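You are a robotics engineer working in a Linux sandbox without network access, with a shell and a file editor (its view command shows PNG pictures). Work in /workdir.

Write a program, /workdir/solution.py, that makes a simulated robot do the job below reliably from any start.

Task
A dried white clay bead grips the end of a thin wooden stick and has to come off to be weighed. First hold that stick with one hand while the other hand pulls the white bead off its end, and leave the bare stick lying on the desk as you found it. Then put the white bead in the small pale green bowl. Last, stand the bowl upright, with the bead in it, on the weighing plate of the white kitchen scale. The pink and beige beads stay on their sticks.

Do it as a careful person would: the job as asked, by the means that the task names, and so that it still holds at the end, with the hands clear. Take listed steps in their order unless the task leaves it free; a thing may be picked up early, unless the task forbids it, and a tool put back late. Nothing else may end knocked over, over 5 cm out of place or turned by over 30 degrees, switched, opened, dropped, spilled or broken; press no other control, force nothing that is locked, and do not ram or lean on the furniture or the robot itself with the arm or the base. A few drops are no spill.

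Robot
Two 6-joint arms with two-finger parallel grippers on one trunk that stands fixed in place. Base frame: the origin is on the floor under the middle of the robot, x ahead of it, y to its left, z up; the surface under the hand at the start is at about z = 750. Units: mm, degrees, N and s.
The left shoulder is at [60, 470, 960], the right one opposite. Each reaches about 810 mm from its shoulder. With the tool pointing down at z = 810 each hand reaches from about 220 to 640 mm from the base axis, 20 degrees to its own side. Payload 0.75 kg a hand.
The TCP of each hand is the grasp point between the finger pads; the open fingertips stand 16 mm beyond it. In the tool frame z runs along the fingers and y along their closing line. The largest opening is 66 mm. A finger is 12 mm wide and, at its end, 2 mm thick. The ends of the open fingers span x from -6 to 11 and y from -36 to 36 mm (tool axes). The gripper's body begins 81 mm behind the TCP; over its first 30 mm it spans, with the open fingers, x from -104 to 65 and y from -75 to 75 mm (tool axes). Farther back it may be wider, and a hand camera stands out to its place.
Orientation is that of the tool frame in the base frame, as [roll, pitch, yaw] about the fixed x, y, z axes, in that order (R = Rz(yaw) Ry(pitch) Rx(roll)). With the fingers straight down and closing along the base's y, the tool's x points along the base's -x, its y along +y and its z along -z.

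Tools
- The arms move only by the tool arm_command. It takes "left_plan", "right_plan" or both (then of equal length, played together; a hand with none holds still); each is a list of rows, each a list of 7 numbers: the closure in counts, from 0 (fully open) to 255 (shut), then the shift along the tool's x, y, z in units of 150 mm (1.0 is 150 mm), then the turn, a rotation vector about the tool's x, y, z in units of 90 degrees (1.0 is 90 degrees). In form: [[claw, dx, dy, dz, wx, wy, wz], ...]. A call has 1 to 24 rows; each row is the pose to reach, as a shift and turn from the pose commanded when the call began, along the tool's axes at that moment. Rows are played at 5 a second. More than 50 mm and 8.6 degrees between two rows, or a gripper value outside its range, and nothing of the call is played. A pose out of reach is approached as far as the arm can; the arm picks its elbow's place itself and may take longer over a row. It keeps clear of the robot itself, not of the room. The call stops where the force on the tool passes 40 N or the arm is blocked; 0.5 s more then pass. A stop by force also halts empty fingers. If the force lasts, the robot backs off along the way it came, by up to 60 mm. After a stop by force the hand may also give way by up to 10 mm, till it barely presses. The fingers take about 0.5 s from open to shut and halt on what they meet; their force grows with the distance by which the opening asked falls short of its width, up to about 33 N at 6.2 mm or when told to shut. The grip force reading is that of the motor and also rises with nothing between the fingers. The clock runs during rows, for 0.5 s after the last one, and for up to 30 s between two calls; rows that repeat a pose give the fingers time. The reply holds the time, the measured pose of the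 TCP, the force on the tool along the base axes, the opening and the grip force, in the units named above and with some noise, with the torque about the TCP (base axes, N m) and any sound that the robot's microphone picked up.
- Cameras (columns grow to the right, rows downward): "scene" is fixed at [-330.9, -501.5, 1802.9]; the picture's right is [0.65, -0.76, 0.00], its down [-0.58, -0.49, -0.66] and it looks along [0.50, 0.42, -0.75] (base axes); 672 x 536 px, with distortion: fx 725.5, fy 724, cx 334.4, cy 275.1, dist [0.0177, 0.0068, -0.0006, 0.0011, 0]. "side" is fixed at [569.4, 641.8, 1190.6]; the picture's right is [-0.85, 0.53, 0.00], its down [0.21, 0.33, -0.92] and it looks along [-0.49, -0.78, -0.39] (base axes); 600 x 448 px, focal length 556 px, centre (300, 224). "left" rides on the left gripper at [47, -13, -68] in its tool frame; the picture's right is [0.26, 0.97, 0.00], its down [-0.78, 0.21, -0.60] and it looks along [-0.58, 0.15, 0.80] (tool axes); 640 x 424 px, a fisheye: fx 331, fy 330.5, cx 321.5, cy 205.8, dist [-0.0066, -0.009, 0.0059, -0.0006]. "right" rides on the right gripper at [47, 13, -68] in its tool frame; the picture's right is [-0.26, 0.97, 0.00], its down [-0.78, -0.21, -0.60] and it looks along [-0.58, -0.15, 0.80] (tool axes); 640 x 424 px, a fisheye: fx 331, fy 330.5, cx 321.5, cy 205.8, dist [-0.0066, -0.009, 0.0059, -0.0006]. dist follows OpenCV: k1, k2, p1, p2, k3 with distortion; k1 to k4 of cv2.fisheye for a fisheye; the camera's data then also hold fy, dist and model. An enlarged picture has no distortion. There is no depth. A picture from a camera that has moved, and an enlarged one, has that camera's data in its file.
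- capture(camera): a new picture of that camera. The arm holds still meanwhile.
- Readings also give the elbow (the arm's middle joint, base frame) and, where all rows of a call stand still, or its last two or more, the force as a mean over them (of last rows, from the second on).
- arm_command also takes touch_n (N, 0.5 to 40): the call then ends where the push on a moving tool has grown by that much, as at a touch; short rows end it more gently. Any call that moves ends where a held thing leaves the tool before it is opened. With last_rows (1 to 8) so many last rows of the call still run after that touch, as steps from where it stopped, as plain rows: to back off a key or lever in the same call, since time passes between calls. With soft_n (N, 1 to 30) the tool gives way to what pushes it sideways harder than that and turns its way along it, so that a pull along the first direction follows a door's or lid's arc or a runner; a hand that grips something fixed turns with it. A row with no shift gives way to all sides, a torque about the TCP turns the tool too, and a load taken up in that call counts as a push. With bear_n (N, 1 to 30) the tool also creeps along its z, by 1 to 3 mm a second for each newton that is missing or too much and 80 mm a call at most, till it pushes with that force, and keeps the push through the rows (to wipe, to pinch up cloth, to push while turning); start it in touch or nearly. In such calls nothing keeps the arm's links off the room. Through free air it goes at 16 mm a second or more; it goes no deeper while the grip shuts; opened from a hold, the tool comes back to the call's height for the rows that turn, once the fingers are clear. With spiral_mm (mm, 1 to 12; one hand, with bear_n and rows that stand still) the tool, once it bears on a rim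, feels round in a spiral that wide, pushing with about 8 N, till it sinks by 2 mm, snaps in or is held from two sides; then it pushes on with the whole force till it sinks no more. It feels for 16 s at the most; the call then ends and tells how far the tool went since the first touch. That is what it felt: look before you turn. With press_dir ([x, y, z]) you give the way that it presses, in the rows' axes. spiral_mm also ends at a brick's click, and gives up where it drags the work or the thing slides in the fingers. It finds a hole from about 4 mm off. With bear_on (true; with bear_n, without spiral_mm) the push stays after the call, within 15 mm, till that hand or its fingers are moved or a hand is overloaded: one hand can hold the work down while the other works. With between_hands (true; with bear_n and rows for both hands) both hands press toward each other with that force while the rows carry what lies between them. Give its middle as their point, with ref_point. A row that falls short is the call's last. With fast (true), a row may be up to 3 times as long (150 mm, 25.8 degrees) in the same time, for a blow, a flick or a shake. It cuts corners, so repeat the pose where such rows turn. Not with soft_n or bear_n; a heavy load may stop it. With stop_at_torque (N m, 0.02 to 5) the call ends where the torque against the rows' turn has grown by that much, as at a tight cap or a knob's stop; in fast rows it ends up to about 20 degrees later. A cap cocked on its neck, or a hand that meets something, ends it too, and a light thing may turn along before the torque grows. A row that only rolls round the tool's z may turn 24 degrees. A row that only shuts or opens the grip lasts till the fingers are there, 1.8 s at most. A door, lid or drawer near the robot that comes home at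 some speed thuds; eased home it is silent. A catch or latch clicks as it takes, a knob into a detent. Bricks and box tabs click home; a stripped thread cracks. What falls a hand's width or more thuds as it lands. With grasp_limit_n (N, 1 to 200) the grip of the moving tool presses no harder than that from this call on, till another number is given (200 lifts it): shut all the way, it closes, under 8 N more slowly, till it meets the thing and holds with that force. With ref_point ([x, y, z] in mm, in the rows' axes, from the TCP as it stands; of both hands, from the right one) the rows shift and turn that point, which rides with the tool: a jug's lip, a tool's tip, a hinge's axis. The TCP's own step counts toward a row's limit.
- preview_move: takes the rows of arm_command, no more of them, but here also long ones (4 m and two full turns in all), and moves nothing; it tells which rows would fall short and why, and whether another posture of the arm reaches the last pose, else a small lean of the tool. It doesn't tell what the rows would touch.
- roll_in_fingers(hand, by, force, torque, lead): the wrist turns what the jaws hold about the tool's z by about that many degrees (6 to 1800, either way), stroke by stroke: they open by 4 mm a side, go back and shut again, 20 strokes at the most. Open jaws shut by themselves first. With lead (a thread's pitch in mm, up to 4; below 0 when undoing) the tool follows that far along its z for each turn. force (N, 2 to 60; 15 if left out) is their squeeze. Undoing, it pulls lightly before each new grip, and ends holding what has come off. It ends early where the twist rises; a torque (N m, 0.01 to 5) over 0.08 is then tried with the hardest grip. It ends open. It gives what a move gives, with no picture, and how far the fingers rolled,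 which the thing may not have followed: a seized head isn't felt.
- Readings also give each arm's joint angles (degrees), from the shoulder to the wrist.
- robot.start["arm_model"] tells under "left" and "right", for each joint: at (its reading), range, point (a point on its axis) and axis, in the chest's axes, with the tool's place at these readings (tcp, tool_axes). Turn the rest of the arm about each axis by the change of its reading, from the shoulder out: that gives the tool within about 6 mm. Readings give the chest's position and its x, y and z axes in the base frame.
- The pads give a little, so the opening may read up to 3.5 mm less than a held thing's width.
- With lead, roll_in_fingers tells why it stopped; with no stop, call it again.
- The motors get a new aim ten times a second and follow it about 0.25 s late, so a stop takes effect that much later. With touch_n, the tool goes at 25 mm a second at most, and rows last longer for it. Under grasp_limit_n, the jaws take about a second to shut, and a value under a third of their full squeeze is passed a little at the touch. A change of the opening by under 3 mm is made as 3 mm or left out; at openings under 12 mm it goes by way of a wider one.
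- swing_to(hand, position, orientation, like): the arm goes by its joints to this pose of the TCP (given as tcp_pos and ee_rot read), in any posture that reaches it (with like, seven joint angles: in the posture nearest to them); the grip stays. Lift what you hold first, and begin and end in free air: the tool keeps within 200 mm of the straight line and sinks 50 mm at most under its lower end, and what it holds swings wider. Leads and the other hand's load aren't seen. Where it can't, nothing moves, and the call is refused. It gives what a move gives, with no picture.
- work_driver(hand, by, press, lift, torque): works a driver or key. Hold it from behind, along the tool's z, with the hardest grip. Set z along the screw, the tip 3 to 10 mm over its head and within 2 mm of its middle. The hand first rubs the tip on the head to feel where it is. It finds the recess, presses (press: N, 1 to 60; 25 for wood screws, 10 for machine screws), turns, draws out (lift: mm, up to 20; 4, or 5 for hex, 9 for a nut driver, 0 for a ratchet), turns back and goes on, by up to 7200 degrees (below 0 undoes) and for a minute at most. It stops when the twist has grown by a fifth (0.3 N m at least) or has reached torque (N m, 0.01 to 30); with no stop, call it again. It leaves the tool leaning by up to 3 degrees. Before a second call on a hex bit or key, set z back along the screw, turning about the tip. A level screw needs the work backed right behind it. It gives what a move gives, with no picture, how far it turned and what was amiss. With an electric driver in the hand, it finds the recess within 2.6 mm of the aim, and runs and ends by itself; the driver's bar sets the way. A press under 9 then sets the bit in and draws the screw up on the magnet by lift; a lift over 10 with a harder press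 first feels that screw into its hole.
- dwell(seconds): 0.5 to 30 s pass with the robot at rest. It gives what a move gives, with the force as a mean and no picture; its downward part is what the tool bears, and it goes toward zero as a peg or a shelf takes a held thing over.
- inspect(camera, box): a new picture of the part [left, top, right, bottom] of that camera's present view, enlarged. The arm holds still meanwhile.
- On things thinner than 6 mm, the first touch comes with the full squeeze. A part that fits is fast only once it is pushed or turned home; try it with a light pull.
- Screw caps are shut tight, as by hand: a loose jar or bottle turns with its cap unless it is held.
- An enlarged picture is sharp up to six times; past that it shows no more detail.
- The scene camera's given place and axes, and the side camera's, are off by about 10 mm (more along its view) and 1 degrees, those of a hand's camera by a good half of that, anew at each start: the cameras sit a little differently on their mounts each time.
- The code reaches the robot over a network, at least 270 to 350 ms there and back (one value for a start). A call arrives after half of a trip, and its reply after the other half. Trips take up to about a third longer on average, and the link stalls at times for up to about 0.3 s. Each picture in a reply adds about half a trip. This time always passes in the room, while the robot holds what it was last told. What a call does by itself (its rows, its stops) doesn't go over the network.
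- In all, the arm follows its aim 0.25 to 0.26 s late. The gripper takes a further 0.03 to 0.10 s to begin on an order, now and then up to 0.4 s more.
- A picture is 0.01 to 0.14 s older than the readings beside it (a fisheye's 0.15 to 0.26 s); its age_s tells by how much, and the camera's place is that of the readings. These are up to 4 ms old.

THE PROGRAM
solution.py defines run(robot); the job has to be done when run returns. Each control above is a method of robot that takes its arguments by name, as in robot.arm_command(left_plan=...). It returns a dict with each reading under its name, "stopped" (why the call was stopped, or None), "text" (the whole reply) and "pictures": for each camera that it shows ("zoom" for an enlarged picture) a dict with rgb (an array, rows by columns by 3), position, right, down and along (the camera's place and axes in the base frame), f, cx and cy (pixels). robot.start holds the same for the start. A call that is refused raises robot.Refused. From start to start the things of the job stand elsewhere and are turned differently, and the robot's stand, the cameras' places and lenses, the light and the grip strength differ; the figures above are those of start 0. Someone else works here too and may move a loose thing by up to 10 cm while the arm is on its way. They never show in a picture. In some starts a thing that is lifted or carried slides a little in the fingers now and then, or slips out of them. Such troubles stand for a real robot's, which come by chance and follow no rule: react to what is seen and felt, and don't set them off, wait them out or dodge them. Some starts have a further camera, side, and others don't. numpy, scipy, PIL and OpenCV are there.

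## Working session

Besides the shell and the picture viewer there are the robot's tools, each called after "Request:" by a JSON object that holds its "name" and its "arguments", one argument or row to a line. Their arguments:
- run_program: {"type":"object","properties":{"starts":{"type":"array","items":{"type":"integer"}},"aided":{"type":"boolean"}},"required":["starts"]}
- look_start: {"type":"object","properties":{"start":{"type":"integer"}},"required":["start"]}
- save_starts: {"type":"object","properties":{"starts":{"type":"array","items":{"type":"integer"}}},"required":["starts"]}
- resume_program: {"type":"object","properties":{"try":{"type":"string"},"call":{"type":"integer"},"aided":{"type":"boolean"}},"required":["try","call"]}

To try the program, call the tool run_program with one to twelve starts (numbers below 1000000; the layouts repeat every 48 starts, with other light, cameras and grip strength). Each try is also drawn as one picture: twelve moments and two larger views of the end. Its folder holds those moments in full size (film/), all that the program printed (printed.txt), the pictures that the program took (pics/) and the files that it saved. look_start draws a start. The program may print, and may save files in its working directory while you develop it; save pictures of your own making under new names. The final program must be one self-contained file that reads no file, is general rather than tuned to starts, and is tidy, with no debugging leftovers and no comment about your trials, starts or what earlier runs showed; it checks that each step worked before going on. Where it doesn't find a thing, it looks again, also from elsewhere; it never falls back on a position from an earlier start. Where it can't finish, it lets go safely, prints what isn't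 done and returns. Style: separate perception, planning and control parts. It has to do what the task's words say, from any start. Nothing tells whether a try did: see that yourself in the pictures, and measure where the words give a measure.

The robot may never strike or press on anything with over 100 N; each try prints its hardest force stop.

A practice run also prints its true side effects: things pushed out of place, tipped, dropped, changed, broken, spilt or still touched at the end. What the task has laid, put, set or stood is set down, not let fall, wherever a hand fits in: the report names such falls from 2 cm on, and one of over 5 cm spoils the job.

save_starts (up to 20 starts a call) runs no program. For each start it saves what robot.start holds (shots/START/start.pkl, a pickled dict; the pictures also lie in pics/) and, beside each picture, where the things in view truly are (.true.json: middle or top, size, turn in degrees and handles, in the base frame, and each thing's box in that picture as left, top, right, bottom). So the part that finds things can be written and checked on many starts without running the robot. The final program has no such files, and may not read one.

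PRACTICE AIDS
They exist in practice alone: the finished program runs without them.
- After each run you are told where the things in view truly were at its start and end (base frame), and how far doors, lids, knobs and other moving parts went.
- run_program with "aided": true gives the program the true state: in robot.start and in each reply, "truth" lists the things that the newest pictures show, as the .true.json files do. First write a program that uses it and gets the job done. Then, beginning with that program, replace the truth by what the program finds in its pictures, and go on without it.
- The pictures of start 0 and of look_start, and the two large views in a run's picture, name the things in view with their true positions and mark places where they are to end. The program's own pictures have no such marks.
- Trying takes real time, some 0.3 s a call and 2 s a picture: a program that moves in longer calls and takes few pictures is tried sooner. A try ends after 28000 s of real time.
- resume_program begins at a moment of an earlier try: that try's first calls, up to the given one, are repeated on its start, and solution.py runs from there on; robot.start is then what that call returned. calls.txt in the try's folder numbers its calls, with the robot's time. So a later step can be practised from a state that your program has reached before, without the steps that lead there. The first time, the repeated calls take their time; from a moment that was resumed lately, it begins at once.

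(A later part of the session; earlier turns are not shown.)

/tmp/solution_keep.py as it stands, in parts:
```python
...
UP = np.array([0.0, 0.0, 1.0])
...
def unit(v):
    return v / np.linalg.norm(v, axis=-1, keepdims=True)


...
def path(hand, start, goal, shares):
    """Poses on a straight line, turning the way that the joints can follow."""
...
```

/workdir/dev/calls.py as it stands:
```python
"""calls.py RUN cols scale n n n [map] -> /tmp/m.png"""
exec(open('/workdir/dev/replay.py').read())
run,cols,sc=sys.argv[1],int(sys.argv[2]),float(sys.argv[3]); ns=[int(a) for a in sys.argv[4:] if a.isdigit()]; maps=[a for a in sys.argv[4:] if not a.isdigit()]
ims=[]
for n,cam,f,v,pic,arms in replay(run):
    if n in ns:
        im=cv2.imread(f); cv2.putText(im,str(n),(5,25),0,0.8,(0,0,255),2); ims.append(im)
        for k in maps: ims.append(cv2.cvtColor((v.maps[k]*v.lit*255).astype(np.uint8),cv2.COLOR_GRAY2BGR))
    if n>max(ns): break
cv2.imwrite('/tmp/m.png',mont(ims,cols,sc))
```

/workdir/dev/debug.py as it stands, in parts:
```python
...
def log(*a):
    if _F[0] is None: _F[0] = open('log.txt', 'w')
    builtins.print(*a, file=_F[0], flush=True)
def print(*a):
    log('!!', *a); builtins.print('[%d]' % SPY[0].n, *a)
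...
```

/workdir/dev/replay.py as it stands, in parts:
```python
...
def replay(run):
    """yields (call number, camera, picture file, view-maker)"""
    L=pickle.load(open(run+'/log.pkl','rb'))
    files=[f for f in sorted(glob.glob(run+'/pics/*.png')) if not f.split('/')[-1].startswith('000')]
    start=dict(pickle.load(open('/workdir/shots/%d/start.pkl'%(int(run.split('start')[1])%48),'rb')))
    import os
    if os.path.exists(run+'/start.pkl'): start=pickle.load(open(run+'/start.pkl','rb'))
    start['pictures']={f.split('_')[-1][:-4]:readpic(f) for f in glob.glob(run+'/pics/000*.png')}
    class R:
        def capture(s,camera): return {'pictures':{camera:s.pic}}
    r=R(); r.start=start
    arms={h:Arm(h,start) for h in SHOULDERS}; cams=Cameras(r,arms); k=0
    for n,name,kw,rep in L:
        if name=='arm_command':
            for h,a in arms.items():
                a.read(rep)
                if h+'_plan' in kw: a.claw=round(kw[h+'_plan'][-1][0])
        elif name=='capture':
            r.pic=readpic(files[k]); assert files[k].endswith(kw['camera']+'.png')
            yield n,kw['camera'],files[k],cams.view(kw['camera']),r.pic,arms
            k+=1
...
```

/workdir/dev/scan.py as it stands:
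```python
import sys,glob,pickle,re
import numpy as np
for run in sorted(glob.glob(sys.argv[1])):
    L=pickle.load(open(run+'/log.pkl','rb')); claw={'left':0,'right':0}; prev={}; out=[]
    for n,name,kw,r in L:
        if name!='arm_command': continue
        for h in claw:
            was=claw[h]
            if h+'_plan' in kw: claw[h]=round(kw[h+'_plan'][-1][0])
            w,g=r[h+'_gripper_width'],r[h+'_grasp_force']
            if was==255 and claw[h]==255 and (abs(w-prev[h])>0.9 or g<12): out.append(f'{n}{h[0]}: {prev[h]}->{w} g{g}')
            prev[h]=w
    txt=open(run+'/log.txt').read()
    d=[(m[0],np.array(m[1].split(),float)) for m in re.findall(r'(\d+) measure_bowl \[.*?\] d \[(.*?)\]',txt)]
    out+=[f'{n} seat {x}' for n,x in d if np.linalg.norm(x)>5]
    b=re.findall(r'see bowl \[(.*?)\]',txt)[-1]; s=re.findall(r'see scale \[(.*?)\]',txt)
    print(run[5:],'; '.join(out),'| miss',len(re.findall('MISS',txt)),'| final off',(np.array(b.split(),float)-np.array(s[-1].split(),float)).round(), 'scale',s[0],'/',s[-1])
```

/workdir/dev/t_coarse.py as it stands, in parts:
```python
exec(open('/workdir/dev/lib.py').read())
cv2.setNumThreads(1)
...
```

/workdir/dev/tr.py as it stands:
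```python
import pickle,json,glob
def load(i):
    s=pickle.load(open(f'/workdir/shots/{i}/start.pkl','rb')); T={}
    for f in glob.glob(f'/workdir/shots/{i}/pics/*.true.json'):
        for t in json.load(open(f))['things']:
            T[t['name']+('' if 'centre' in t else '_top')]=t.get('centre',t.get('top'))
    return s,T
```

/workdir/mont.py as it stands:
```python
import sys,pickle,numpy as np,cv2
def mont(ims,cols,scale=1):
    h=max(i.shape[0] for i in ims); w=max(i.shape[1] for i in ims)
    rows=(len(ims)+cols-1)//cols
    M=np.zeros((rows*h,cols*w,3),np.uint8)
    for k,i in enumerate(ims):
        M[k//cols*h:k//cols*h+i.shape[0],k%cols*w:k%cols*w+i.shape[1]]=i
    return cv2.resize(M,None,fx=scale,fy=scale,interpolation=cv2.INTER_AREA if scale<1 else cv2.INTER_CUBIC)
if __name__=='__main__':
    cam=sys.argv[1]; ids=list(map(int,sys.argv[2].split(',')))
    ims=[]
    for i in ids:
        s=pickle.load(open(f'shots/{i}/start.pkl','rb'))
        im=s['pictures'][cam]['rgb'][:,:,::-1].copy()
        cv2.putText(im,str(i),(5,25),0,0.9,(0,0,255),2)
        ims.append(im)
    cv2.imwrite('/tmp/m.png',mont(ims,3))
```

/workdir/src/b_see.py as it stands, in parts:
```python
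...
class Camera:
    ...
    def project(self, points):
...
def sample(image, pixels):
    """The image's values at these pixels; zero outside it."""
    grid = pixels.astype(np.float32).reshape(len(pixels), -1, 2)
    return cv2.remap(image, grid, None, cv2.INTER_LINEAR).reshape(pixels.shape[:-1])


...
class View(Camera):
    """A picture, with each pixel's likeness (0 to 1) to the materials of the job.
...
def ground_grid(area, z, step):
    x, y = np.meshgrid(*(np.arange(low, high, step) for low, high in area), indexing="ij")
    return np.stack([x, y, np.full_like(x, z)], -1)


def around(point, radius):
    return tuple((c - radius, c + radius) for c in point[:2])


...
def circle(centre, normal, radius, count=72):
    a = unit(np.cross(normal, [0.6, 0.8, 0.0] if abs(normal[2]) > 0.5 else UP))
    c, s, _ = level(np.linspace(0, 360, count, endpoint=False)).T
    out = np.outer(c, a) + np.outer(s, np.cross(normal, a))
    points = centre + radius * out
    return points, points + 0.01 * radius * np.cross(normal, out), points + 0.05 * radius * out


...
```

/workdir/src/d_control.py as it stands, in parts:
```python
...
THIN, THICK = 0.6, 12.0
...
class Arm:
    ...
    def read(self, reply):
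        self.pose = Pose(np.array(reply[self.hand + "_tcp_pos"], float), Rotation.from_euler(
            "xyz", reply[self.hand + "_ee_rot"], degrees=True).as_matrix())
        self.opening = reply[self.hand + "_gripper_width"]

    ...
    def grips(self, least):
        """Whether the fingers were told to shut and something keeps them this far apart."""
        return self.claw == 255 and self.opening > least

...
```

```bash
cd /workdir; grep -n -E "see|MISS|!!" runs/016_start32/log.txt | sed -n 8,30p; python3 dev/scan.py 'runs/016*'; python3 dev/calls.py runs/016_start32 3 0.75 58 60 white; echo; grep -n -A70 "weigh_bowl" runs/016_start12/log.txt | sed -n 1,110p | cut -c1-150
```

```text
45:   43 see bare stick [328.5  42.7 747.1] h 24.6 fit 0.87 out 0.87 [0. 0.] 
49:   47 see bowl [ 241.1 -150.6  783.8] h 0.0 fit 0.53 out 0.42 [3.6 2. ] 
51:   49 see bowl [ 240.4 -152.1  784.5] h 0.0 fit 0.51 out 0.40 [1.9 0.7] 
60:   58 see bowl [ 229.7 -149.4  786.1] h 0.0 fit 0.54 out 0.77 [5.  1.2] 
61:   58 MISS white bead [ 226.2 -143.6  787.2] h 0.0 fit 0.32 out 0.72 [0. 0.] [ 234.7 -136.9  770.6]
62:!! While trying to put the bead in the bowl: the bead is not in the bowl.
67:   60 see bowl [ 229.6 -148.   785. ] h 0.0 fit 0.54 out 0.67 [4.5 2.1] 
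68:   60 MISS white bead [ 226.4 -141.1  783.3] h 0.0 fit 0.36 out 0.72 [0. 0.] [ 234.6 -137.   769.5]
71:   62 MISS white bead [ 243.7 -112.1  769.7] h 0.0 fit 0.37 out 0.26 [0. 0.] [ 241.7 -111.9  778.5]
75:   66 MISS white bead [417.7 242.8 771.7] h 0.0 fit 0.43 out 0.38 [0. 0.] [419.  240.  760.5]
78:   69 MISS white bead [410.3 368.1 771.4] h 0.0 fit 0.44 out 0.40 [0. 0.] [411.5 372.  760.5]
82:   72 MISS white bead [ 217.2 -343.7  766.8] h 0.0 fit 0.44 out 0.28 [0. 0.] [ 212.5 -341.   760.5]
85:   74 MISS white bead [ 486.  -399.6  766.2] h 0.0 fit 0.37 out 0.22 [0. 0.] [ 488.  -396.5  760.5]
88:   76 MISS white bead [ 200.5 -118.8  760.5] h 0.0 fit 0.34 out 0.44 [0. 0.] [ 197.5 -121.   760.5]
91:   78 MISS white bead [ 517.2 -273.3  767.7] h 0.0 fit 0.36 out 0.62 [0. 0.] [ 516.5 -274.   760.5]
95:   81 MISS white bead [401.6  22.8 767.2] h 0.0 fit 0.22 out 0.22 [0. 0.] [398.5  21.  760.5]
98:   83 MISS white bead [412.   98.2 766. ] h 0.0 fit 0.17 out 0.19 [0. 0.] [408.5  99.  760.5]
101:   85 MISS white bead [227.2 220.2 832.4] h 0.0 fit 0.44 out 0.43 [0. 0.] [235.  203.5 760.5]
104:   87 MISS white bead [417.7 244.1 768.6] h 0.0 fit 0.43 out 0.39 [0. 0.] [417.5 241.  760.5]
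107:   89 MISS white bead [235.2 295.8 775.4] h 0.0 fit 0.36 out 0.29 [0. 0.] [236.5 294.5 760.5]
110:   91 MISS white bead [529.3 377.6 765. ] h 0.0 fit 0.45 out 0.42 [0. 0.] [539.  375.5 760.5]
111:!! While trying to put the bead in the bowl: the white bead is not to be seen.
117:   94 see bowl [ 229.8 -148.   784.3] h 0.0 fit 0.54 out 0.71 [4.5 1. ] 
016_start12 74r: 3.8->3.8 g7.5; 76r: 3.8->0.0 g5.0; 77r: 0.0->0.0 g4.6; 132r: 6.2->4.9 g6.0; 134r: 4.9->4.9 g6.0; 136r: 4.9->4.9 g5.6; 137r: 4.9->4.9 g5.5; 138r: 4.9->4.6 g5.1; 139r: 4.6->4.9 g5.7; 168l: 5.4->7.8 g0.4; 169l: 7.8->4.9 g8.2; 171l: 4.9->4.6 g5.9; 172l: 4.6->4.6 g6.7; 174l: 4.6->4.6 g6.4; 176l: 4.6->4.3 g6.9; 179l: 4.3->4.6 g6.9; 180l: 4.6->5.1 g8.6; 181l: 5.1->6.5 g8.3; 182l: 6.5->7.6 g8.2; 183l: 7.6->8.4 g9.0; 184l: 8.4->8.6 g6.6 | miss 0 | final off [ 5. -7. 34.] scale 331.5 301.3 767.2 / 332.3 301.5 767.1
016_start16 69r: 6.9->6.2 g4.0; 71r: 6.2->4.8 g7.0; 73r: 4.8->5.1 g7.1; 74r: 5.1->5.3 g8.2; 75r: 5.3->5.3 g8.1; 102l: 5.1->5.1 g7.2; 103l: 5.1->5.1 g7.1; 105l: 5.1->0.0 g9.7; 106l: 0.0->0.0 g9.2; 107l: 0.0->0.0 g9.2; 108l: 0.0->0.0 g9.0; 110l: 0.0->0.0 g8.8; 130l: 5.3->5.1 g7.1; 131l: 5.1->5.1 g7.3; 133l: 5.1->5.1 g6.9; 134l: 5.1->5.1 g7.5; 135l: 5.1->5.1 g7.2; 137l: 5.1->5.1 g7.7; 139l: 5.1->5.1 g7.0; 140l: 5.1->5.1 g7.1; 143l: 5.1->5.1 g7.0; 144l: 5.1->5.1 g7.0; 145l: 5.1->5.1 g6.9 | miss 0 | final off [ 2.  2. 34.] scale 324.6 205.5 765.9 / 323.8 206.7 764.9
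016_start17 71r: 5.8->5.4 g6.3; 72r: 5.4->5.4 g5.9; 74r: 5.4->5.4 g6.1; 76r: 5.4->5.4 g5.9; 77r: 5.4->5.4 g7.0; 78r: 5.4->5.4 g6.4; 104l: 4.1->4.1 g6.9; 105l: 4.1->4.1 g7.1; 107l: 4.1->4.1 g7.0; 108l: 4.1->4.1 g6.9; 110l: 4.1->4.1 g6.8; 112l: 4.1->4.1 g6.7; 113l: 4.1->4.1 g6.6; 116l: 4.1->4.1 g7.2; 117l: 4.1->4.1 g6.8; 118l: 4.1->4.1 g6.5; 119l: 4.1->4.1 g6.7 | miss 0 | final off [-10. -11.  37.] scale 321.  184.9 772.  / 319.3 182.8 770.8
016_start30 68r: 4.8->4.8 g8.1; 69r: 4.8->4.8 g8.2; 71r: 4.8->4.8 g8.2; 72r: 4.8->4.8 g7.8; 74r: 4.8->4.8 g8.5; 75r: 4.8->4.8 g7.9; 102l: 7.0->5.5 g4.3; 105l: 5.0->4.8 g7.6; 107l: 4.8->5.0 g7.4; 109l: 5.0->5.0 g7.7; 110l: 5.0->5.0 g7.6; 113l: 5.0->5.8 g8.5; 114l: 5.8->6.7 g8.0; 115l: 6.7->7.0 g8.0 | miss 0 | final off [ 6.  2. 35.] scale 327.7 265.1 762.8 / 327.4 267.1 761.4

64:>> weigh_bowl
65-   60 grip right (66.0,) w 65.9 g 0.1
66-   61 mv t=109 r [ 241.9 -295.4  944.3] e [1.4 1.2 0.8] F [9.2, 10.1, 2.1] w 65.9 q [ 44 -95 118   0  66   0]
67-   62 see bowl [ 283.  -253.9  776.6] h 0.0 fit 0.68 out 1.00 [-0.4  5.1] 
68-   62 see white bead [ 288.8 -270.2  760.5] h 0.0 fit 0.70 out 0.94 [0. 0.] 
69->> relay_bowl right
70-   62 grip right (66.0,) w 65.9 g 0.2
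71-   63 mv t=111 r [ 244.2 -166.6  910.6] e [ 1.3 -2.9 -4.4] F [-6.3, -12.1, -3.2] w 65.9 q [ 59 -72 101   0  63   0]
72->> pick_bowl right
73-   65 mv t=115 r [ 289.1 -274.7  884.6] e [-1.5  2.7  0.8] F [12.9, 8.3, -1.7] w 65.9 q [ 32 -82 119  16  49  12]
74-   66 see bowl [ 271.8 -245.6  775.2] h 0.0 fit 0.65 out 0.82 [1.2 3.6] 
75-   67 mv t=118 r [ 295.9 -241.4  826.3] e [-0.4 -0.7 -0.6] F [-10.5, -7.8, 1.5] w 65.9 q [ 35 -62 108  19  54 -26]
76-   68 see bowl [ 275.9 -242.   780.2] h 0.0 fit 0.65 out 0.88 [0.9 4. ] 
77-   69 grip right (22,) w 22.1 g 0.1
78-   70 mv t=122 r [ 316.8 -267.3  810.7] e [ 0.3  2.  -0.3] F [3.3, 1.9, 6.6] w 22.1 q [ 30 -60 108  18  53 -32]
79-   71 see bowl [ 271.8 -242.8  779.3] h 0.0 fit 0.53 out 0.58 [0.7 4. ] 
80-   72 mv t=125 r [ 305.1 -265.8  781. ] e [0.8 0.  1.5] F [5.3, 0.7, 5.4] w 22.1 q [ 31 -57 111  20  46 -34]
81-   73 grip right (0, 6.5) w 3.8 g 8.4
82-   74 mv t=129 r [ 303.7 -266.4  798.5] e [-1.4 -0.6 -1.5] F [-3.6, -3.3, -11.6] w 3.8 q [ 31 -60 111  19  49 -32]
83-   75 measure_bowl [ 271.6 -245.4  798.8] d [ 1.1 -2.2  2.1] out 0.51 [1.  2.2]
84->> carry_bowl [ 275. -110.  750.]
85-   STOP 76 stopped in row 10 (right hand): the held thing left the tool; the commanded pose is now the measured one [[4.7, -2.5, 2.5], [-2.3, -2.0,
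86-!! While trying to stand the bowl on the scale: stopped in row 10 (right hand): the held thing left the tool; the commanded pose is now the measure
87:>> weigh_bowl
88-   77 mv t=135 r [ 310.1 -125.9  830.5] e [-2.4 -1.7 -4.5] F [-1.6, -2.6, -8.9] w 0.0 q [ 48 -48  81  15  68 -28]
89-   78 grip right (66.0,) w 65.6 g 0.1
90-   79 mv t=139 r [ 244.  -169.2  950. ] e [ 1.2 -0.3  2. ] F [8.7, 13.2, -0.3] w 65.6 q [ 59 -77  98   0  68   0]
91-   80 see bowl [ 278.  -147.4  779. ] h 0.0 fit 0.68 out 1.00 [-2.2  5.4] 
92-   80 see white bead [ 291.6 -158.3  760.5] h 0.0 fit 0.73 out 0.94 [0. 0.] 
93->> relay_bowl right
94-   80 grip right (66.0,) w 65.6 g 0.0
95-   81 mv t=141 r [ 242.  -164.2  915.4] e [-0.9 -0.5  0.4] F [2.2, 2.6, 6.8] w 65.6 q [ 59 -73 100   0  63   0]
96->> pick_bowl right
97-   83 mv t=144 r [ 291.5 -165.1  885.5] e [-1.6  0.4 -1. ] F [-9.9, -9.1, 1.2] w 65.6 q [ 46 -67 100  15  56   8]
98-   84 see bowl [ 265.1 -143.   774.5] h 0.0 fit 0.66 out 0.86 [0.  4.6] 
99-   85 mv t=146 r [ 286.8 -148.3  827.6] e [0.5 0.9 0.1] F [3.1, 2.7, 5.7] w 65.6 q [ 48 -60 103  19  44  15]
100-   86 see bowl [ 262.4 -136.   775.4] h 0.0 fit 0.64 out 0.78 [0.1 4.3] 
101-   87 grip right (22,) w 22.4 g 0.0
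102-   89 mv t=151 r [ 275.2 -182.6  808.9] e [ 0.9 -0.7  0.4] F [10.4, 10.6, -5.9] w 22.4 q [ 47 -63 113  21  34  20]
103-   90 see bowl [ 256.3 -132.1  773.2] h 0.0 fit 0.53 out 0.56 [0.6 3.2] 
104-!! While trying to stand the bowl on the scale: the bowl was moved.
105:>> weigh_bowl
106-   91 mv t=153 r [ 273.5 -183.9  834.2] e [-1.7 -1.3 -0.8] F [-2.9, -1.7, -10.5] w 22.4 q [ 47 -67 113  19  38  23]
107-   92 grip right (66.0,) w 65.9 g 0.1
108-   93 mv t=158 r [ 226.  -188.1  937.4] e [ 1.1 -2.  -0.8] F [-1.2, -1.2, -9.1] w 65.9 q [ 60 -80 104   0  66   0]
109-   94 see bowl [ 276.  -144.9  778.3] h 0.0 fit 0.67 out 1.00 [-1.9  5.4] 
110-   94 see white bead [ 290.  -154.8  760.5] h 0.0 fit 0.76 out 0.96 [0. 0.] 
111->> relay_bowl right
112-   94 grip right (66.0,) w 65.9 g 0.0
113-   95 mv t=160 r [ 244.1 -162.8  913. ] e [ 1.2  0.9 -2. ] F [-7.9, -11.1, -1.3] w 65.9 q [ 59 -72 100   0  62   0]
114->> pick_bowl right
115-   97 mv t=163 r [ 290.8 -163.6  886.7] e [-0.9 -0.5  1. ] F [-9.2, -8.2, 1.3] w 65.9 q [ 47 -67  99  15  56   9]
116-   98 see bowl [ 265.5 -142.9  774.8] h 0.0 fit 0.66 out 0.86 [-0.1  4.7] 
117-   99 mv t=165 r [ 286.4 -147.4  829.1] e [-0.   1.6  1.3] F [2.8, 2.1, 5.7] w 65.9 q [ 49 -60 102  18  44  16]
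118-  100 see bowl [ 262.5 -136.2  775.7] h 0.0 fit 0.64 out 0.76 [0.1 4.3] 
119-  101 grip right (22,) w 21.9 g 0.1
120-  102 mv t=170 r [ 274.4 -180.2  808.7] e [0. 2. 0.] F [9.3, 11.1, -6.4] w 21.9 q [ 47 -63 113  21  34  20]
121-  103 see bowl [ 256.3 -132.3  772.9] h 0.0 fit 0.53 out 0.58 [0.6 3.4] 
122-!! While trying to stand the bowl on the scale: the bowl was moved.
123:>> weigh_bowl
124-  104 mv t=172 r [ 272.7 -181.9  833.4] e [-1.7 -1.7 -1.6] F [-2.7, -2.7, -9.8] w 21.9 q [ 47 -67 113  19  38  23]
125-  105 grip right (66.0,) w 65.9 g 0.1
126-  106 mv t=177 r [ 226.9 -188.2  937.3] e [ 2.1 -1.9 -0.6] F [1.1, -0.6, -10.0] w 65.9 q [ 59 -80 104   0  65  -1]
127-  107 see bowl [ 276.3 -144.6  778.7] h 0.0 fit 0.67 out 1.00 [-2.1  5.4] 
128-  107 see white bead [ 290.5 -154.4  760.5] h 0.0 fit 0.74 out 0.96 [0. 0.] 
129->> relay_bowl right
130-  107 grip right (66.0,) w 65.9 g 0.2
131-  108 mv t=179 r [ 241.1 -165.5  914.7] e [-1.8 -1.8 -0.3] F [-7.7, -12.3, -1.1] w 65.9 q [ 59 -73 101   0  63   0]
132->> pick_bowl right
133-  110 mv t=182 r [ 293.  -160.8  888. ] e [1.4 2.  1.8] F [-7.5, -5.9, 2.4] w 65.9 q [ 47 -67  99  14  56   9]
134-  111 see bowl [ 265.4 -143.4  774.7] h 0.0 fit 0.66 out 0.80 [0.1 4.5] 
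135-  112 mv t=184 r [ 285.6 -149.7  828.6] e [-0.9 -0.   0.9] F [2.7, 1.6, 6.6] w 65.9 q [ 48 -60 103  19  44  15]
136-  113 see bowl [ 262.2 -136.3  775.7] h 0.0 fit 0.64 out 0.78 [0.3 4.4] 
137-  114 grip right (22,) w 21.6 g 0.1
138-  115 mv t=188 r [ 274.9 -182.2  808.6] e [ 0.7 -0.1 -0.2] F [9.9, 11.3, -6.0] w 21.6 q [ 47 -63 113  21  34  20]
139-  116 see bowl [ 256.4 -132.2  773.1] h 0.0 fit 0.52 out 0.57 [0.7 3.3] 
140-!! While trying to stand the bowl on the scale: the bowl was moved.
141:>> weigh_bowl
142-  117 mv t=190 r [ 274.8 -182.3  833.7] e [-0.1 -0.1 -1.3] F [-1.2, -2.3, -9.8] w 21.6 q [ 47 -67 112  18  39  24]
143-  118 grip right (66.0,) w 65.9 g 0.1
144-  119 mv t=194 r [ 224.3 -186.9  938.4] e [-0.7 -0.6  0.3] F [0.0, -1.6, -9.5] w 65.9 q [ 60 -80 104   0  66   0]
145-  120 see bowl [ 276.6 -144.5  778.1] h 0.0 fit 0.67 out 1.00 [-2.1  5.2] 
146-  120 see white bead [ 290.7 -154.6  760.5] h 0.0 fit 0.74 out 0.94 [0. 0.] 
147->> relay_bowl right
148-  120 grip right (66.0,) w 65.9 g 0.1
149-  121 mv t=197 r [ 242.  -164.1  915. ] e [-0.9 -0.4  0. ] F [-7.4, -12.5, -0.3] w 65.9 q [ 59 -73 100   0  63   0]
150->> pick_bowl right
151-  123 mv t=200 r [ 292.6 -160.9  886.3] e [0.8 2.1 0.8] F [-6.4, -6.4, 1.8] w 65.9 q [ 47 -67  99  15  56   9]
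152-  124 see bowl [ 265.4 -143.2  774.7] h 0.0 fit 0.65 out 0.81 [-0.   4.5] 
153-  125 mv t=202 r [ 285.7 -149.3  828.4] e [-0.8  0.1  0.7] F [4.2, 2.5, 7.0] w 65.9 q [ 48 -60 103  19  44  15]
154-  126 see bowl [ 261.8 -135.9  775.7] h 0.0 fit 0.64 out 0.79 [0.2 4.4] 
155-  127 grip right (22,) w 21.9 g 0.0
156-  128 mv t=206 r [ 275.  -181.5  808.3] e [ 1.2  0.2 -0.5] F [8.3, 11.4, -5.6] w 21.9 q [ 47 -63 113  21  34  20]
157-  129 see bowl [ 256.9 -132.2  773.2] h 0.0 fit 0.52 out 0.53 [0.6 3.4] 
158-  130 mv t=209 r [ 266.5 -171.6  774.3] e [-0.6 -0.9 -0.2] F [2.6, 0.6, 5.8] w 21.9 q [ 49 -57 114  27  28  16]
159-  131 grip right (0, 6.5) w 6.2 g 7.5
160-  132 mv t=214 r [ 265.9 -170.9  792.3] e [-0.6  0.7 -1. ] F [-3.5, -1.8, -10.5] w 4.9 q [ 49 -60 113  24  31  19]
161-  133 measure_bowl [ 257.7 -132.5  788.1] d [ 1.5 -1.  -3. ] out 0.59 [-0.6  6.4]
162->> carry_bowl [305. -60. 750.]
163-  134 mv t=216 r [ 313.1 -100.5  794.2] e [-0.  -2.1 -2.1] F [-9.9, -12.9, 0.7] w 4.9 q [ 50 -50  93  19  40  27]
164-  135 measure_bowl [304.7 -61.9 790. ] d [-0.4  0.2 -0.2] out 0.59 [-0.3  6. ]
165->> set_bowl_down
166-  136 mv t=219 r [312.3 -97.  776.1] e [-1.2  1.6  0.6] F [0.4, 1.2, 5.3] w 4.9 q [ 51 -47  93  19  37  26]
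167-  137 mv t=220 r [312.8 -97.  774.9] e [-0.7  1.6  2.4] F [-1.8, -1.1, 6.4] w 4.9 q [ 51 -47  93  20  37  26]
168-  138 mv t=222 r [313.1 -97.1 774.6] e [-0.4  1.5  5.1] F [-2.2, -2.5, 10.7] w 4.6 q [ 51 -47  93  20  37  26]
169-  140 grip right (18,) w 17.8 g 0.1
170-  141 mv t=226 r [ 314.  -106.7  816.8] e [-2.   1.1 -1. ] F [8.9, 11.3, -8.0] w 17.8 q [ 50 -53  94  18  42  27]
171-  142 mv t=228 r [ 314.3 -107.8  834.6] e [ 0.3 -1.1 -0.4] F [-2.9, -2.7, -9.0] w 17.8 q [ 50 -55  93  16  45  29]
172-  143 grip right (66.0,) w 65.9 g 0.1
173-  144 mv t=233 r [ 273.5 -114.1  936.2] e [ 0.9 -1.9  1. ] F [1.7, 0.7, -8.4] w 65.9 q [ 59 -64  84   0  71   0]Traceback (most recent call last):
  File "/workdir/dev/scan.py", line 17, in <module>
    print(run[5:],'; '.join(out),'| miss',len(re.findall('MISS',txt)),'| final off',(np.array(b.split(),float)-np.array(s[-1].split(),float)).round(), 'scale',s[0],'/',s[-1])
                                                                                                                        ~^^^^
IndexError: list index out of range
```

View /tmp/m.png

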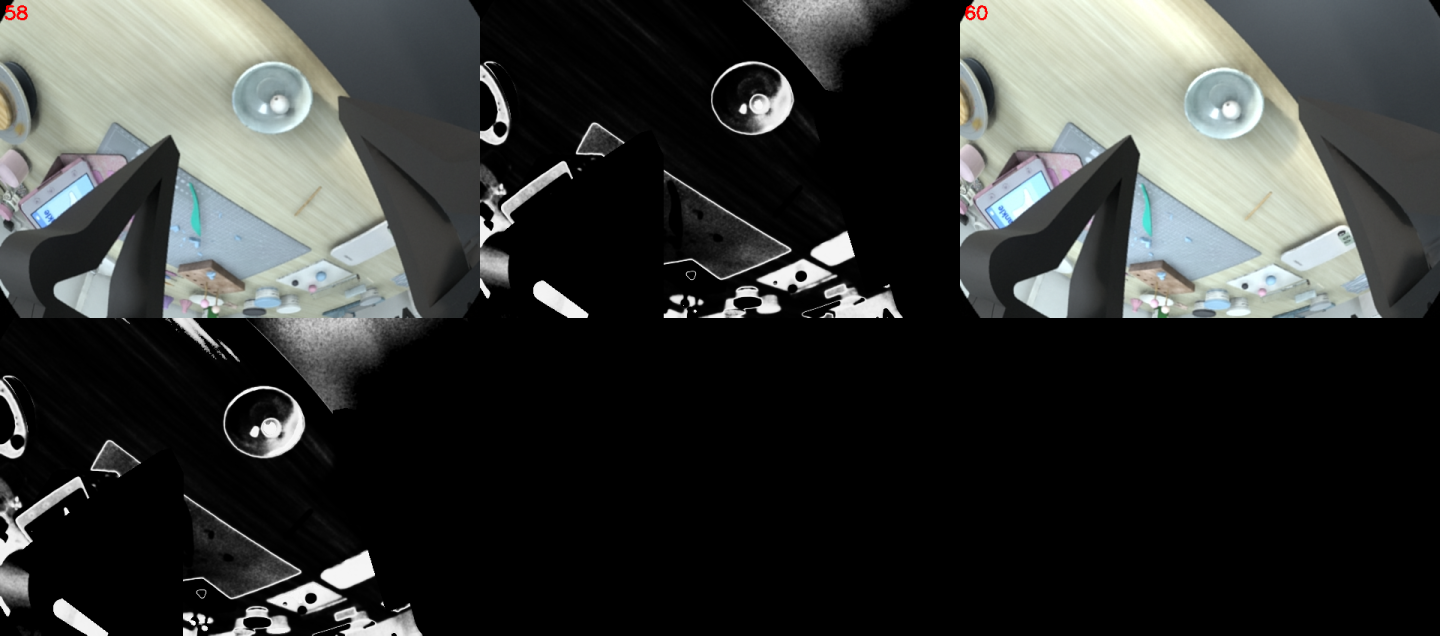

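```bash
cd /workdir; rm -f /tmp/inbowl.pkl; cat dev/lib.py; nproc; cat > dev/mkbowls.py <<'E'
"""crops of every far view of the bowl -> /tmp/bowls/RUN.pkl"""
exec(open('/workdir/dev/replay.py').read())
import re,os
from multiprocessing import Pool
os.makedirs('/tmp/bowls',exist_ok=True)
def one(run):
    out='/tmp/bowls/'+os.path.basename(run)+'.pkl'
    if os.path.exists(out) or not os.path.exists(run+'/log.pkl'): return
    txt=open(run+'/log.txt').read()
    B={int(m[0]):np.array(m[1].split(),float) for m in re.findall(r'(\d+) see bowl \[(.*?)\]',txt)}
    rel=[int(m) for m in re.findall(r'(\d+) grip \w+ \(30,\)',txt)]
    D=[]
    try:
      for n,cam,f,v,pic,arms in replay(run):
        if n in B and cam in arms and np.linalg.norm(B[n]-v.position)>150 and not arms[cam].grips(THICK):
            if D and n-D[-1]['n']<40 and np.linalg.norm(D[-1]['pos']-v.position)<15 and np.linalg.norm(D[-1]['b']-B[n])<5 and (D[-1]['full']==(bool(rel) and n>rel[0])): continue
            u=v.project(B[n]).astype(int); x0,y0=max(u[0]-110,0),max(u[1]-110,0)
            cut=lambda a:a[y0:y0+220,x0:x0+220].copy()
            d=dict(v.__dict__); d['maps']={k:cut(m) for k,m in v.maps.items()}; d['lit']=cut(v.lit); d['clear']=cut(v.clear); d['centre']=v.centre-[x0,y0]
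            D.append(dict(run=run,n=n,pos=v.position,b=B[n],full=bool(rel) and n>rel[0],view=d,rgb=cut(pic['rgb']),far=np.linalg.norm(B[n]-v.position)))
    except Exception as e: print(run,'ERR',repr(e))
    pickle.dump(D,open(out,'wb'))
runs=sorted(r for r in glob.glob('/workdir/runs/*') if int(os.path.basename(r)[:3])>=int(sys.argv[1]))
with Pool(4) as p: p.map(one,runs,1)
E
time python3 dev/mkbowls.py 8; ls /tmp/bowls | wc -l
```

```text
import sys,glob,pickle,json,time
sys.path[:0]=['/workdir','/workdir/dev']
for _f in sorted(glob.glob('/workdir/src/*.py')): exec(compile(open(_f).read(),_f,'exec'))
from mont import mont
from tr import load
np.set_printoptions(precision=1,suppress=True,linewidth=170)
def toolpose(r,h): return Pose(np.array(r[h+'_tcp_pos'],float),Rotation.from_euler('xyz',r[h+'_ee_rot'],degrees=True).as_matrix())
def dots(im,uv,col=(0,0,255),r=1):
    for u,v in np.reshape(uv,(-1,2)): cv2.circle(im,(int(round(u)),int(round(v))),r,col,-1)
def readpic(f):
    p=json.load(open(f[:-4]+'.json')); p['rgb']=cv2.imread(f)[:,:,::-1].copy(); return p
2
32multiprocessing.pool.RemoteTraceback: 
"""
Traceback (most recent call last):
  File "/workdir/dev/mkbowls.py", line 9, in one
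    txt=open(run+'/log.txt').read()
        ~~~~^^^^^^^^^^^^^^^^
FileNotFoundError: [Errno 2] No such file or directory: '/workdir/runs/008_start0/log.txt'
"""

The above exception was the direct cause of the following exception:

Traceback (most recent call last):
  File "/workdir/dev/mkbowls.py", line 24, in <module>
    with Pool(4) as p: p.map(one,runs,1)
                       ~~~~~^^^^^^^^^^^^
FileNotFoundError: [Errno 2] No such file or directory: '/workdir/runs/008_start0/log.txt'

real	0m42.184s
user	1m13.747s
sys	0m4.301s
```

```bash
cd /workdir; cat > dev/bowls.py <<'E'
exec(open('/workdir/dev/lib.py').read())
D=[d for f in sorted(glob.glob('/tmp/bowls/*.pkl')) for d in pickle.load(open(f,'rb'))]
for d in D:
    v=View.__new__(View); v.__dict__=d['view']; d['v']=v; d['tag']=d['run'].split('/')[-1].replace('_start','s')[1:]+':%d'%d['n']
def crop(d,im=None,s=110):
    v=d['v']; g=ground_grid(around(d['b'],50),d['b'][2]-10,100/s)[:s,:s]; px=v.project(g).astype(np.float32)
    im=d['rgb'][:,:,::-1].copy() if im is None else im
    return cv2.remap(im,px,None,cv2.INTER_LINEAR)
def tile(d,im,txt=''):
    im=im if im.ndim==3 else cv2.cvtColor((np.clip(im,0,1)*255).astype(np.uint8),cv2.COLOR_GRAY2BGR)
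    cv2.putText(im,d['tag'],(1,10),0,0.38,(0,0,255),1); cv2.putText(im,txt,(1,len(im)-3),0,0.38,(255,60,0),1); return im
E
cat > /tmp/t8.py <<'E'
exec(open('/workdir/dev/bowls.py').read())
F=[d for d in D if d['full']]; E=[d for d in D if not d['full']]; print(len(F),len(E))
F=[d for d in F if d['far']>200]; E=[d for d in E if d['far']>200]; print(len(F),len(E))
cv2.imwrite('/tmp/m.png',mont([tile(d,crop(d),'%d'%d['far']) for d in F[::max(1,len(F)//112)][:126]+E[:42]],14,1.0))
E
python3 /tmp/t8.py
```

```text
174 33
107 33
```

View /tmp/m.png

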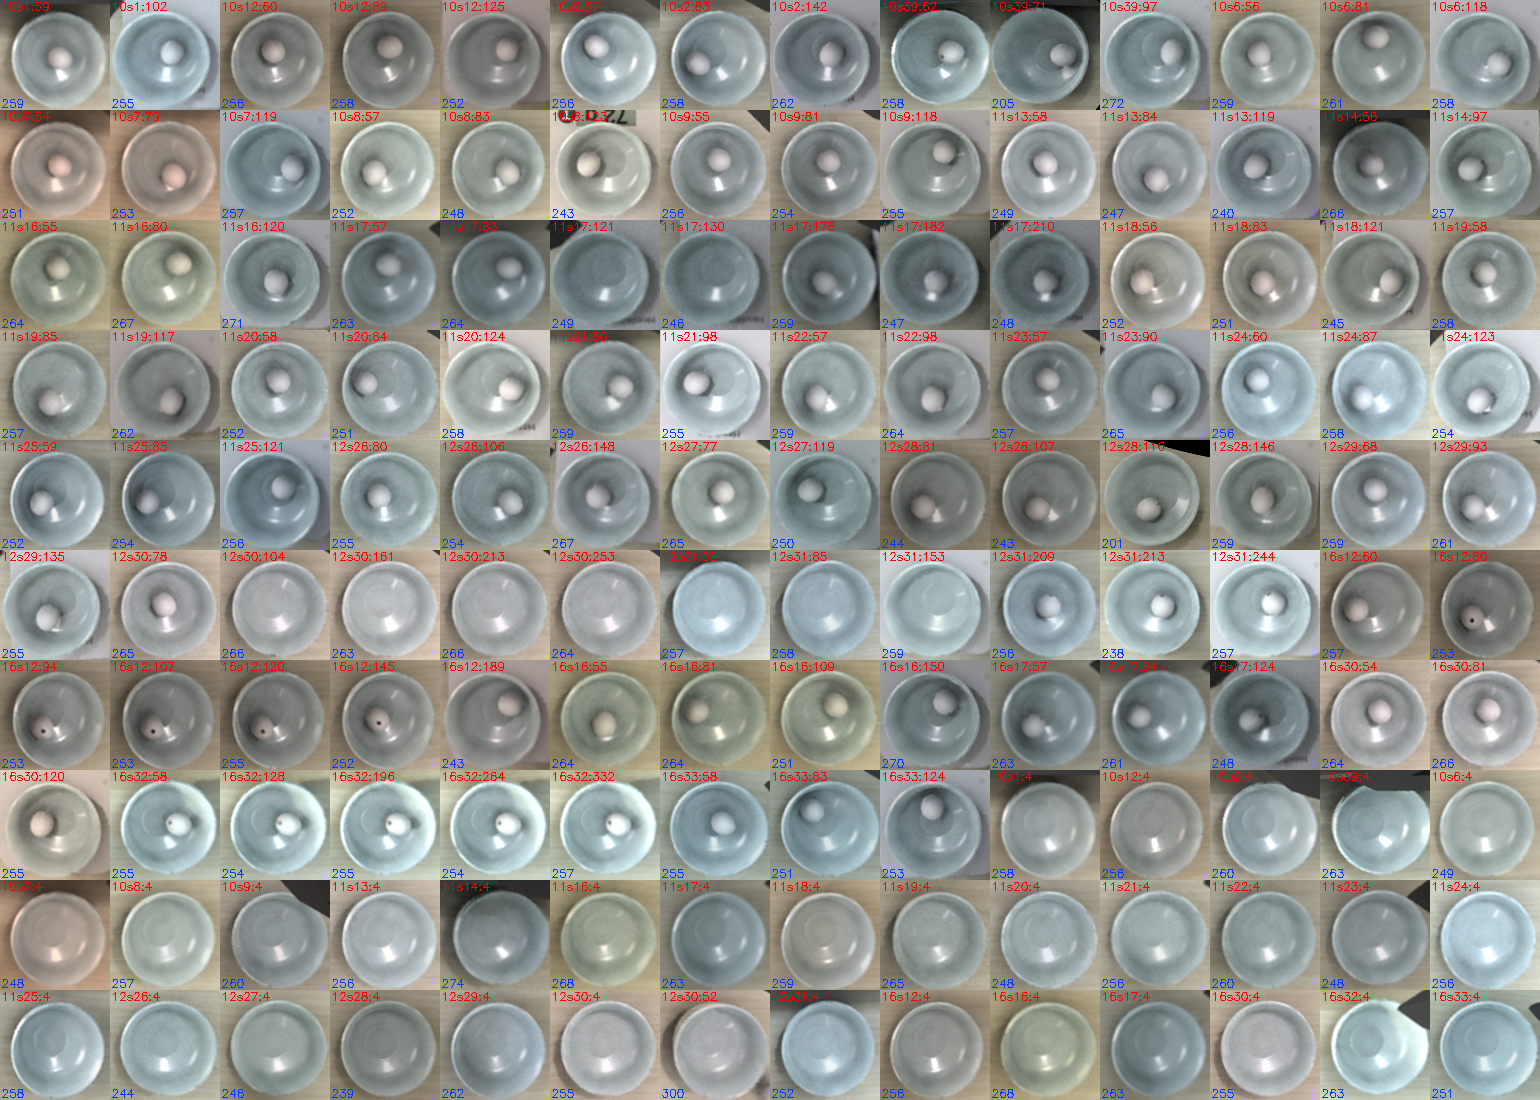

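```bash
cd /workdir; cat > /tmp/t9.py <<'E'
exec(open('/workdir/dev/bowls.py').read())
EMPTY={'11s17:121','11s17:130','12s30:104','12s30:161','12s30:213','12s30:253','12s31:59','12s31:85','12s31:153'}
def isfull(d):
    t,n=d['tag'].split(':'); n=int(n)
    if t=='11s17' and 115<n<170: return False
    if t=='12s30' and n>100: return False
    if t=='12s31' and n<200: return False
    return d['full']
def score(d,k,ri,ro,q):
    v=d['v']; log=np.log(cv2.GaussianBlur(d['rgb'].astype(np.float32),(0,0),0.8)+4)
    m=np.ascontiguousarray(log[...,0]+k*(log[...,0]-log[...,1]))
    mid=d['b']-15.5*UP; C=ground_grid(around(mid,24),mid[2],1.5).reshape(-1,3); C=C[np.hypot(*(C-mid)[:,:2].T)<24]
    out=circle(np.zeros(3),unit(v.position-mid),1,24)[0]
    def ringv(rs): return np.stack([sample(m,v.project(C[:,None]+r*out)) for r in rs])
    c=ringv(ri).min(0)-ringv(ro).min(0)
    return np.percentile(c,q,axis=1).max()
y=np.array([isfull(d) for d in D]); far=np.array([d['far'] for d in D])>200
for k in (0,1,2,3):
  for ri,ro in (((4,7),(12,14)),((5,7.5),(11.5,13)),((7,),(13,)),((8,),(12,))):
    for q in (15,30):
      s=np.array([score(d,k,ri,ro,q) for d in D if d['far']>200]); yy=y[far]; T=[d['tag'] for d in D if d['far']>200]
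      print(k,ri,ro,q,'full',np.sort(s[yy])[:3].round(3).tolist(),'empty',np.sort(s[~yy])[-3:].round(3).tolist(),T[np.where(yy,s,9).argmin()],T[np.where(yy,-9,s).argmax()])
E
python3 /tmp/t9.py 2>&1 | sed -E 's/([0-9]\.[0-9]{3})[0-9]+/\1/g'
```

```text
0 (4, 7) (12, 14) 15 full [0.173, 0.180, 0.195] empty [0.163, 0.166, 0.174] 16s12:145 12s31:59
0 (4, 7) (12, 14) 30 full [0.282, 0.286, 0.293] empty [0.211, 0.214, 0.229] 11s24:87 11s17:121
0 (5, 7.5) (11.5, 13) 15 full [0.173, 0.179, 0.182] empty [0.128, 0.131, 0.143] 16s12:94 12s31:59
0 (5, 7.5) (11.5, 13) 30 full [0.245, 0.252, 0.254] empty [0.165, 0.172, 0.182] 11s24:87 11s17:121
0 (7,) (13,) 15 full [0.194, 0.201, 0.214] empty [0.149, 0.159, 0.162] 16s12:120 12s31:59
0 (7,) (13,) 30 full [0.259, 0.275, 0.291] empty [0.195, 0.202, 0.219] 11s24:87 11s17:121
0 (8,) (12,) 15 full [0.158, 0.163, 0.163] empty [0.101, 0.101, 0.115] 16s12:94 12s31:59
0 (8,) (12,) 30 full [0.199, 0.209, 0.230] empty [0.123, 0.123, 0.136] 11s19:85 12s27:4
1 (4, 7) (12, 14) 15 full [0.224, 0.225, 0.228] empty [0.185, 0.196, 0.202] 16s12:94 12s31:59
1 (4, 7) (12, 14) 30 full [0.347, 0.354, 0.377] empty [0.244, 0.254, 0.266] 11s24:87 11s17:121
1 (5, 7.5) (11.5, 13) 15 full [0.229, 0.230, 0.233] empty [0.149, 0.164, 0.165] 16s12:107 12s31:59
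1 (5, 7.5) (11.5, 13) 30 full [0.298, 0.308, 0.312] empty [0.193, 0.200, 0.215] 11s24:87 11s17:121
1 (7,) (13,) 15 full [0.239, 0.246, 0.259] empty [0.172, 0.184, 0.188] 16s12:120 12s31:59
1 (7,) (13,) 30 full [0.307, 0.326, 0.358] empty [0.231, 0.236, 0.252] 11s24:87 11s17:121
1 (8,) (12,) 15 full [0.179, 0.192, 0.197] empty [0.114, 0.115, 0.130] 11s19:85 12s31:59
1 (8,) (12,) 30 full [0.259, 0.261, 0.289] empty [0.137, 0.140, 0.152] 11s19:85 12s27:4
2 (4, 7) (12, 14) 15 full [0.246, 0.268, 0.282] empty [0.203, 0.228, 0.238] 16s12:107 11s17:121
2 (4, 7) (12, 14) 30 full [0.407, 0.423, 0.444] empty [0.275, 0.282, 0.298] 11s24:87 11s17:121
2 (5, 7.5) (11.5, 13) 15 full [0.259, 0.270, 0.273] empty [0.168, 0.187, 0.193] 11s19:85 11s17:121
2 (5, 7.5) (11.5, 13) 30 full [0.358, 0.368, 0.372] empty [0.219, 0.223, 0.239] 11s24:87 11s17:121
2 (7,) (13,) 15 full [0.272, 0.287, 0.293] empty [0.194, 0.216, 0.217] 11s19:85 11s17:121
2 (7,) (13,) 30 full [0.368, 0.386, 0.423] empty [0.268, 0.273, 0.280] 11s24:87 11s17:121
2 (8,) (12,) 15 full [0.186, 0.219, 0.238] empty [0.126, 0.129, 0.144] 11s19:85 12s31:59
2 (8,) (12,) 30 full [0.312, 0.326, 0.333] empty [0.155, 0.156, 0.171] 11s24:87 12s27:4
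3 (4, 7) (12, 14) 15 full [0.296, 0.323, 0.337] empty [0.226, 0.252, 0.264] 16s12:107 11s17:121
3 (4, 7) (12, 14) 30 full [0.456, 0.492, 0.510] empty [0.310, 0.316, 0.333] 11s24:87 11s17:121
3 (5, 7.5) (11.5, 13) 15 full [0.298, 0.317, 0.319] empty [0.194, 0.209, 0.218] 11s19:85 11s17:121
3 (5, 7.5) (11.5, 13) 30 full [0.412, 0.433, 0.441] empty [0.238, 0.238, 0.259] 11s24:87 11s17:121
3 (7,) (13,) 15 full [0.312, 0.340, 0.344] empty [0.223, 0.241, 0.25] 11s19:85 11s17:121
3 (7,) (13,) 30 full [0.430, 0.460, 0.493] empty [0.293, 0.307, 0.307] 11s24:87 12s31:59
3 (8,) (12,) 15 full [0.203, 0.252, 0.254] empty [0.143, 0.143, 0.158] 11s19:85 12s31:59
3 (8,) (12,) 30 full [0.363, 0.375, 0.384] empty [0.173, 0.174, 0.184] 11s24:87 12s27:4
```

```bash
cd /workdir; python3 - <<'E'
s=open('/tmp/t9.py').read()
s=s.replace("for k in (0,1,2,3):","for k in (2,3,5):").replace("(((4,7),(12,14)),((5,7.5),(11.5,13)),((7,),(13,)),((8,),(12,)))","(((8,),(12,)),((8.5,),(12,)),((9,),(12,)),((9,),(13,)),((8.5,),(11.5,)))").replace("for q in (15,30)","for q in (30,40,50)")
open('/tmp/t10.py','w').write(s)
E
python3 /tmp/t10.py 2>&1 | sed -E 's/([0-9]\.[0-9]{3})[0-9]+/\1/g'
```

```text
2 (8,) (12,) 30 full [0.312, 0.326, 0.333] empty [0.155, 0.156, 0.171] 11s24:87 12s27:4
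2 (8,) (12,) 40 full [0.354, 0.354, 0.365] empty [0.174, 0.188, 0.193] 11s19:85 12s27:4
2 (8,) (12,) 50 full [0.377, 0.384, 0.395] empty [0.202, 0.207, 0.208] 16s12:94 11s14:4
2 (8.5,) (12,) 30 full [0.291, 0.293, 0.298] empty [0.126, 0.128, 0.130] 11s24:87 12s27:4
2 (8.5,) (12,) 40 full [0.308, 0.317, 0.319] empty [0.140, 0.143, 0.158] 11s24:87 12s27:4
2 (8.5,) (12,) 50 full [0.335, 0.337, 0.345] empty [0.166, 0.172, 0.177] 16s12:107 12s27:4
2 (9,) (12,) 30 full [0.228, 0.246, 0.247] empty [0.101, 0.101, 0.103] 11s14:56 12s27:4
2 (9,) (12,) 40 full [0.261, 0.266, 0.273] empty [0.115, 0.115, 0.125] 11s14:56 12s27:4
2 (9,) (12,) 50 full [0.284, 0.291, 0.300] empty [0.134, 0.137, 0.150] 16s12:94 12s27:4
2 (9,) (13,) 30 full [0.25, 0.254, 0.259] empty [0.115, 0.120, 0.130] 11s24:87 12s27:4
2 (9,) (13,) 40 full [0.289, 0.305, 0.310] empty [0.137, 0.137, 0.143] 11s24:87 12s27:4
2 (9,) (13,) 50 full [0.328, 0.337, 0.338] empty [0.166, 0.173, 0.186] 16s12:94 12s27:4
2 (8.5,) (11.5,) 30 full [0.254, 0.254, 0.256] empty [0.115, 0.116, 0.123] 11s19:85 12s27:4
2 (8.5,) (11.5,) 40 full [0.277, 0.280, 0.280] empty [0.127, 0.134, 0.140] 16s12:94 12s27:4
2 (8.5,) (11.5,) 50 full [0.293, 0.317, 0.319] empty [0.153, 0.158, 0.162] 11s19:85 11s14:4
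3 (8,) (12,) 30 full [0.363, 0.375, 0.384] empty [0.173, 0.174, 0.184] 11s24:87 12s27:4
3 (8,) (12,) 40 full [0.398, 0.400, 0.402] empty [0.207, 0.209, 0.212] 11s14:56 11s14:4
3 (8,) (12,) 50 full [0.425, 0.435, 0.439] empty [0.224, 0.232, 0.240] 16s12:94 11s14:4
3 (8.5,) (12,) 30 full [0.324, 0.342, 0.344] empty [0.140, 0.140, 0.150] 11s14:56 12s27:4
3 (8.5,) (12,) 40 full [0.349, 0.356, 0.358] empty [0.160, 0.163, 0.174] 11s14:56 12s27:4
3 (8.5,) (12,) 50 full [0.384, 0.388, 0.395] empty [0.187, 0.197, 0.199] 11s19:85 11s14:4
3 (9,) (12,) 30 full [0.270, 0.287, 0.293] empty [0.111, 0.112, 0.114] 11s14:56 11s17:130
3 (9,) (12,) 40 full [0.291, 0.321, 0.323] empty [0.128, 0.131, 0.135] 11s14:56 12s27:4
3 (9,) (12,) 50 full [0.337, 0.338, 0.342] empty [0.153, 0.158, 0.170] 11s14:56 12s27:4
3 (9,) (13,) 30 full [0.280, 0.298, 0.305] empty [0.123, 0.142, 0.143] 11s14:56 12s27:4
3 (9,) (13,) 40 full [0.337, 0.349, 0.352] empty [0.150, 0.152, 0.156] 11s24:87 12s27:4
3 (9,) (13,) 50 full [0.375, 0.379, 0.397] empty [0.186, 0.187, 0.208] 11s14:56 12s27:4
3 (8.5,) (11.5,) 30 full [0.287, 0.294, 0.296] empty [0.126, 0.130, 0.137] 11s14:56 12s27:4
3 (8.5,) (11.5,) 40 full [0.305, 0.307, 0.321] empty [0.143, 0.151, 0.151] 11s14:56 12s27:4
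3 (8.5,) (11.5,) 50 full [0.333, 0.351, 0.368] empty [0.174, 0.179, 0.189] 11s19:85 11s14:4
5 (8,) (12,) 30 full [0.444, 0.462, 0.474] empty [0.206, 0.215, 0.228] 11s14:56 12s27:4
5 (8,) (12,) 40 full [0.476, 0.488, 0.5] empty [0.238, 0.246, 0.257] 11s14:56 11s14:4
5 (8,) (12,) 50 full [0.497, 0.521, 0.542] empty [0.273, 0.289, 0.307] 11s14:56 11s14:4
5 (8.5,) (12,) 30 full [0.398, 0.430, 0.435] empty [0.166, 0.167, 0.180] 11s14:56 12s27:4
5 (8.5,) (12,) 40 full [0.421, 0.456, 0.460] empty [0.195, 0.196, 0.202] 11s14:56 12s27:4
5 (8.5,) (12,) 50 full [0.448, 0.476, 0.510] empty [0.237, 0.246, 0.247] 11s14:56 12s27:4
5 (9,) (12,) 30 full [0.338, 0.375, 0.384] empty [0.130, 0.130, 0.133] 11s14:56 11s14:4
5 (9,) (12,) 40 full [0.363, 0.407, 0.416] empty [0.158, 0.163, 0.166] 11s14:56 11s14:4
5 (9,) (12,) 50 full [0.397, 0.425, 0.442] empty [0.194, 0.199, 0.209] 11s14:56 12s27:4
5 (9,) (13,) 30 full [0.365, 0.393, 0.400] empty [0.150, 0.167, 0.178] 11s14:56 11s14:4
5 (9,) (13,) 40 full [0.433, 0.448, 0.451] empty [0.187, 0.187, 0.190] 11s14:56 11s17:130
5 (9,) (13,) 50 full [0.462, 0.479, 0.495] empty [0.219, 0.222, 0.25] 11s14:56 12s27:4
5 (8.5,) (11.5,) 30 full [0.354, 0.358, 0.365] empty [0.152, 0.153, 0.163] 11s22:57 12s27:4
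5 (8.5,) (11.5,) 40 full [0.381, 0.386, 0.400] empty [0.177, 0.185, 0.188] 11s14:56 12s27:4
5 (8.5,) (11.5,) 50 full [0.395, 0.421, 0.455] empty [0.223, 0.224, 0.241] 11s19:85 11s14:4
```

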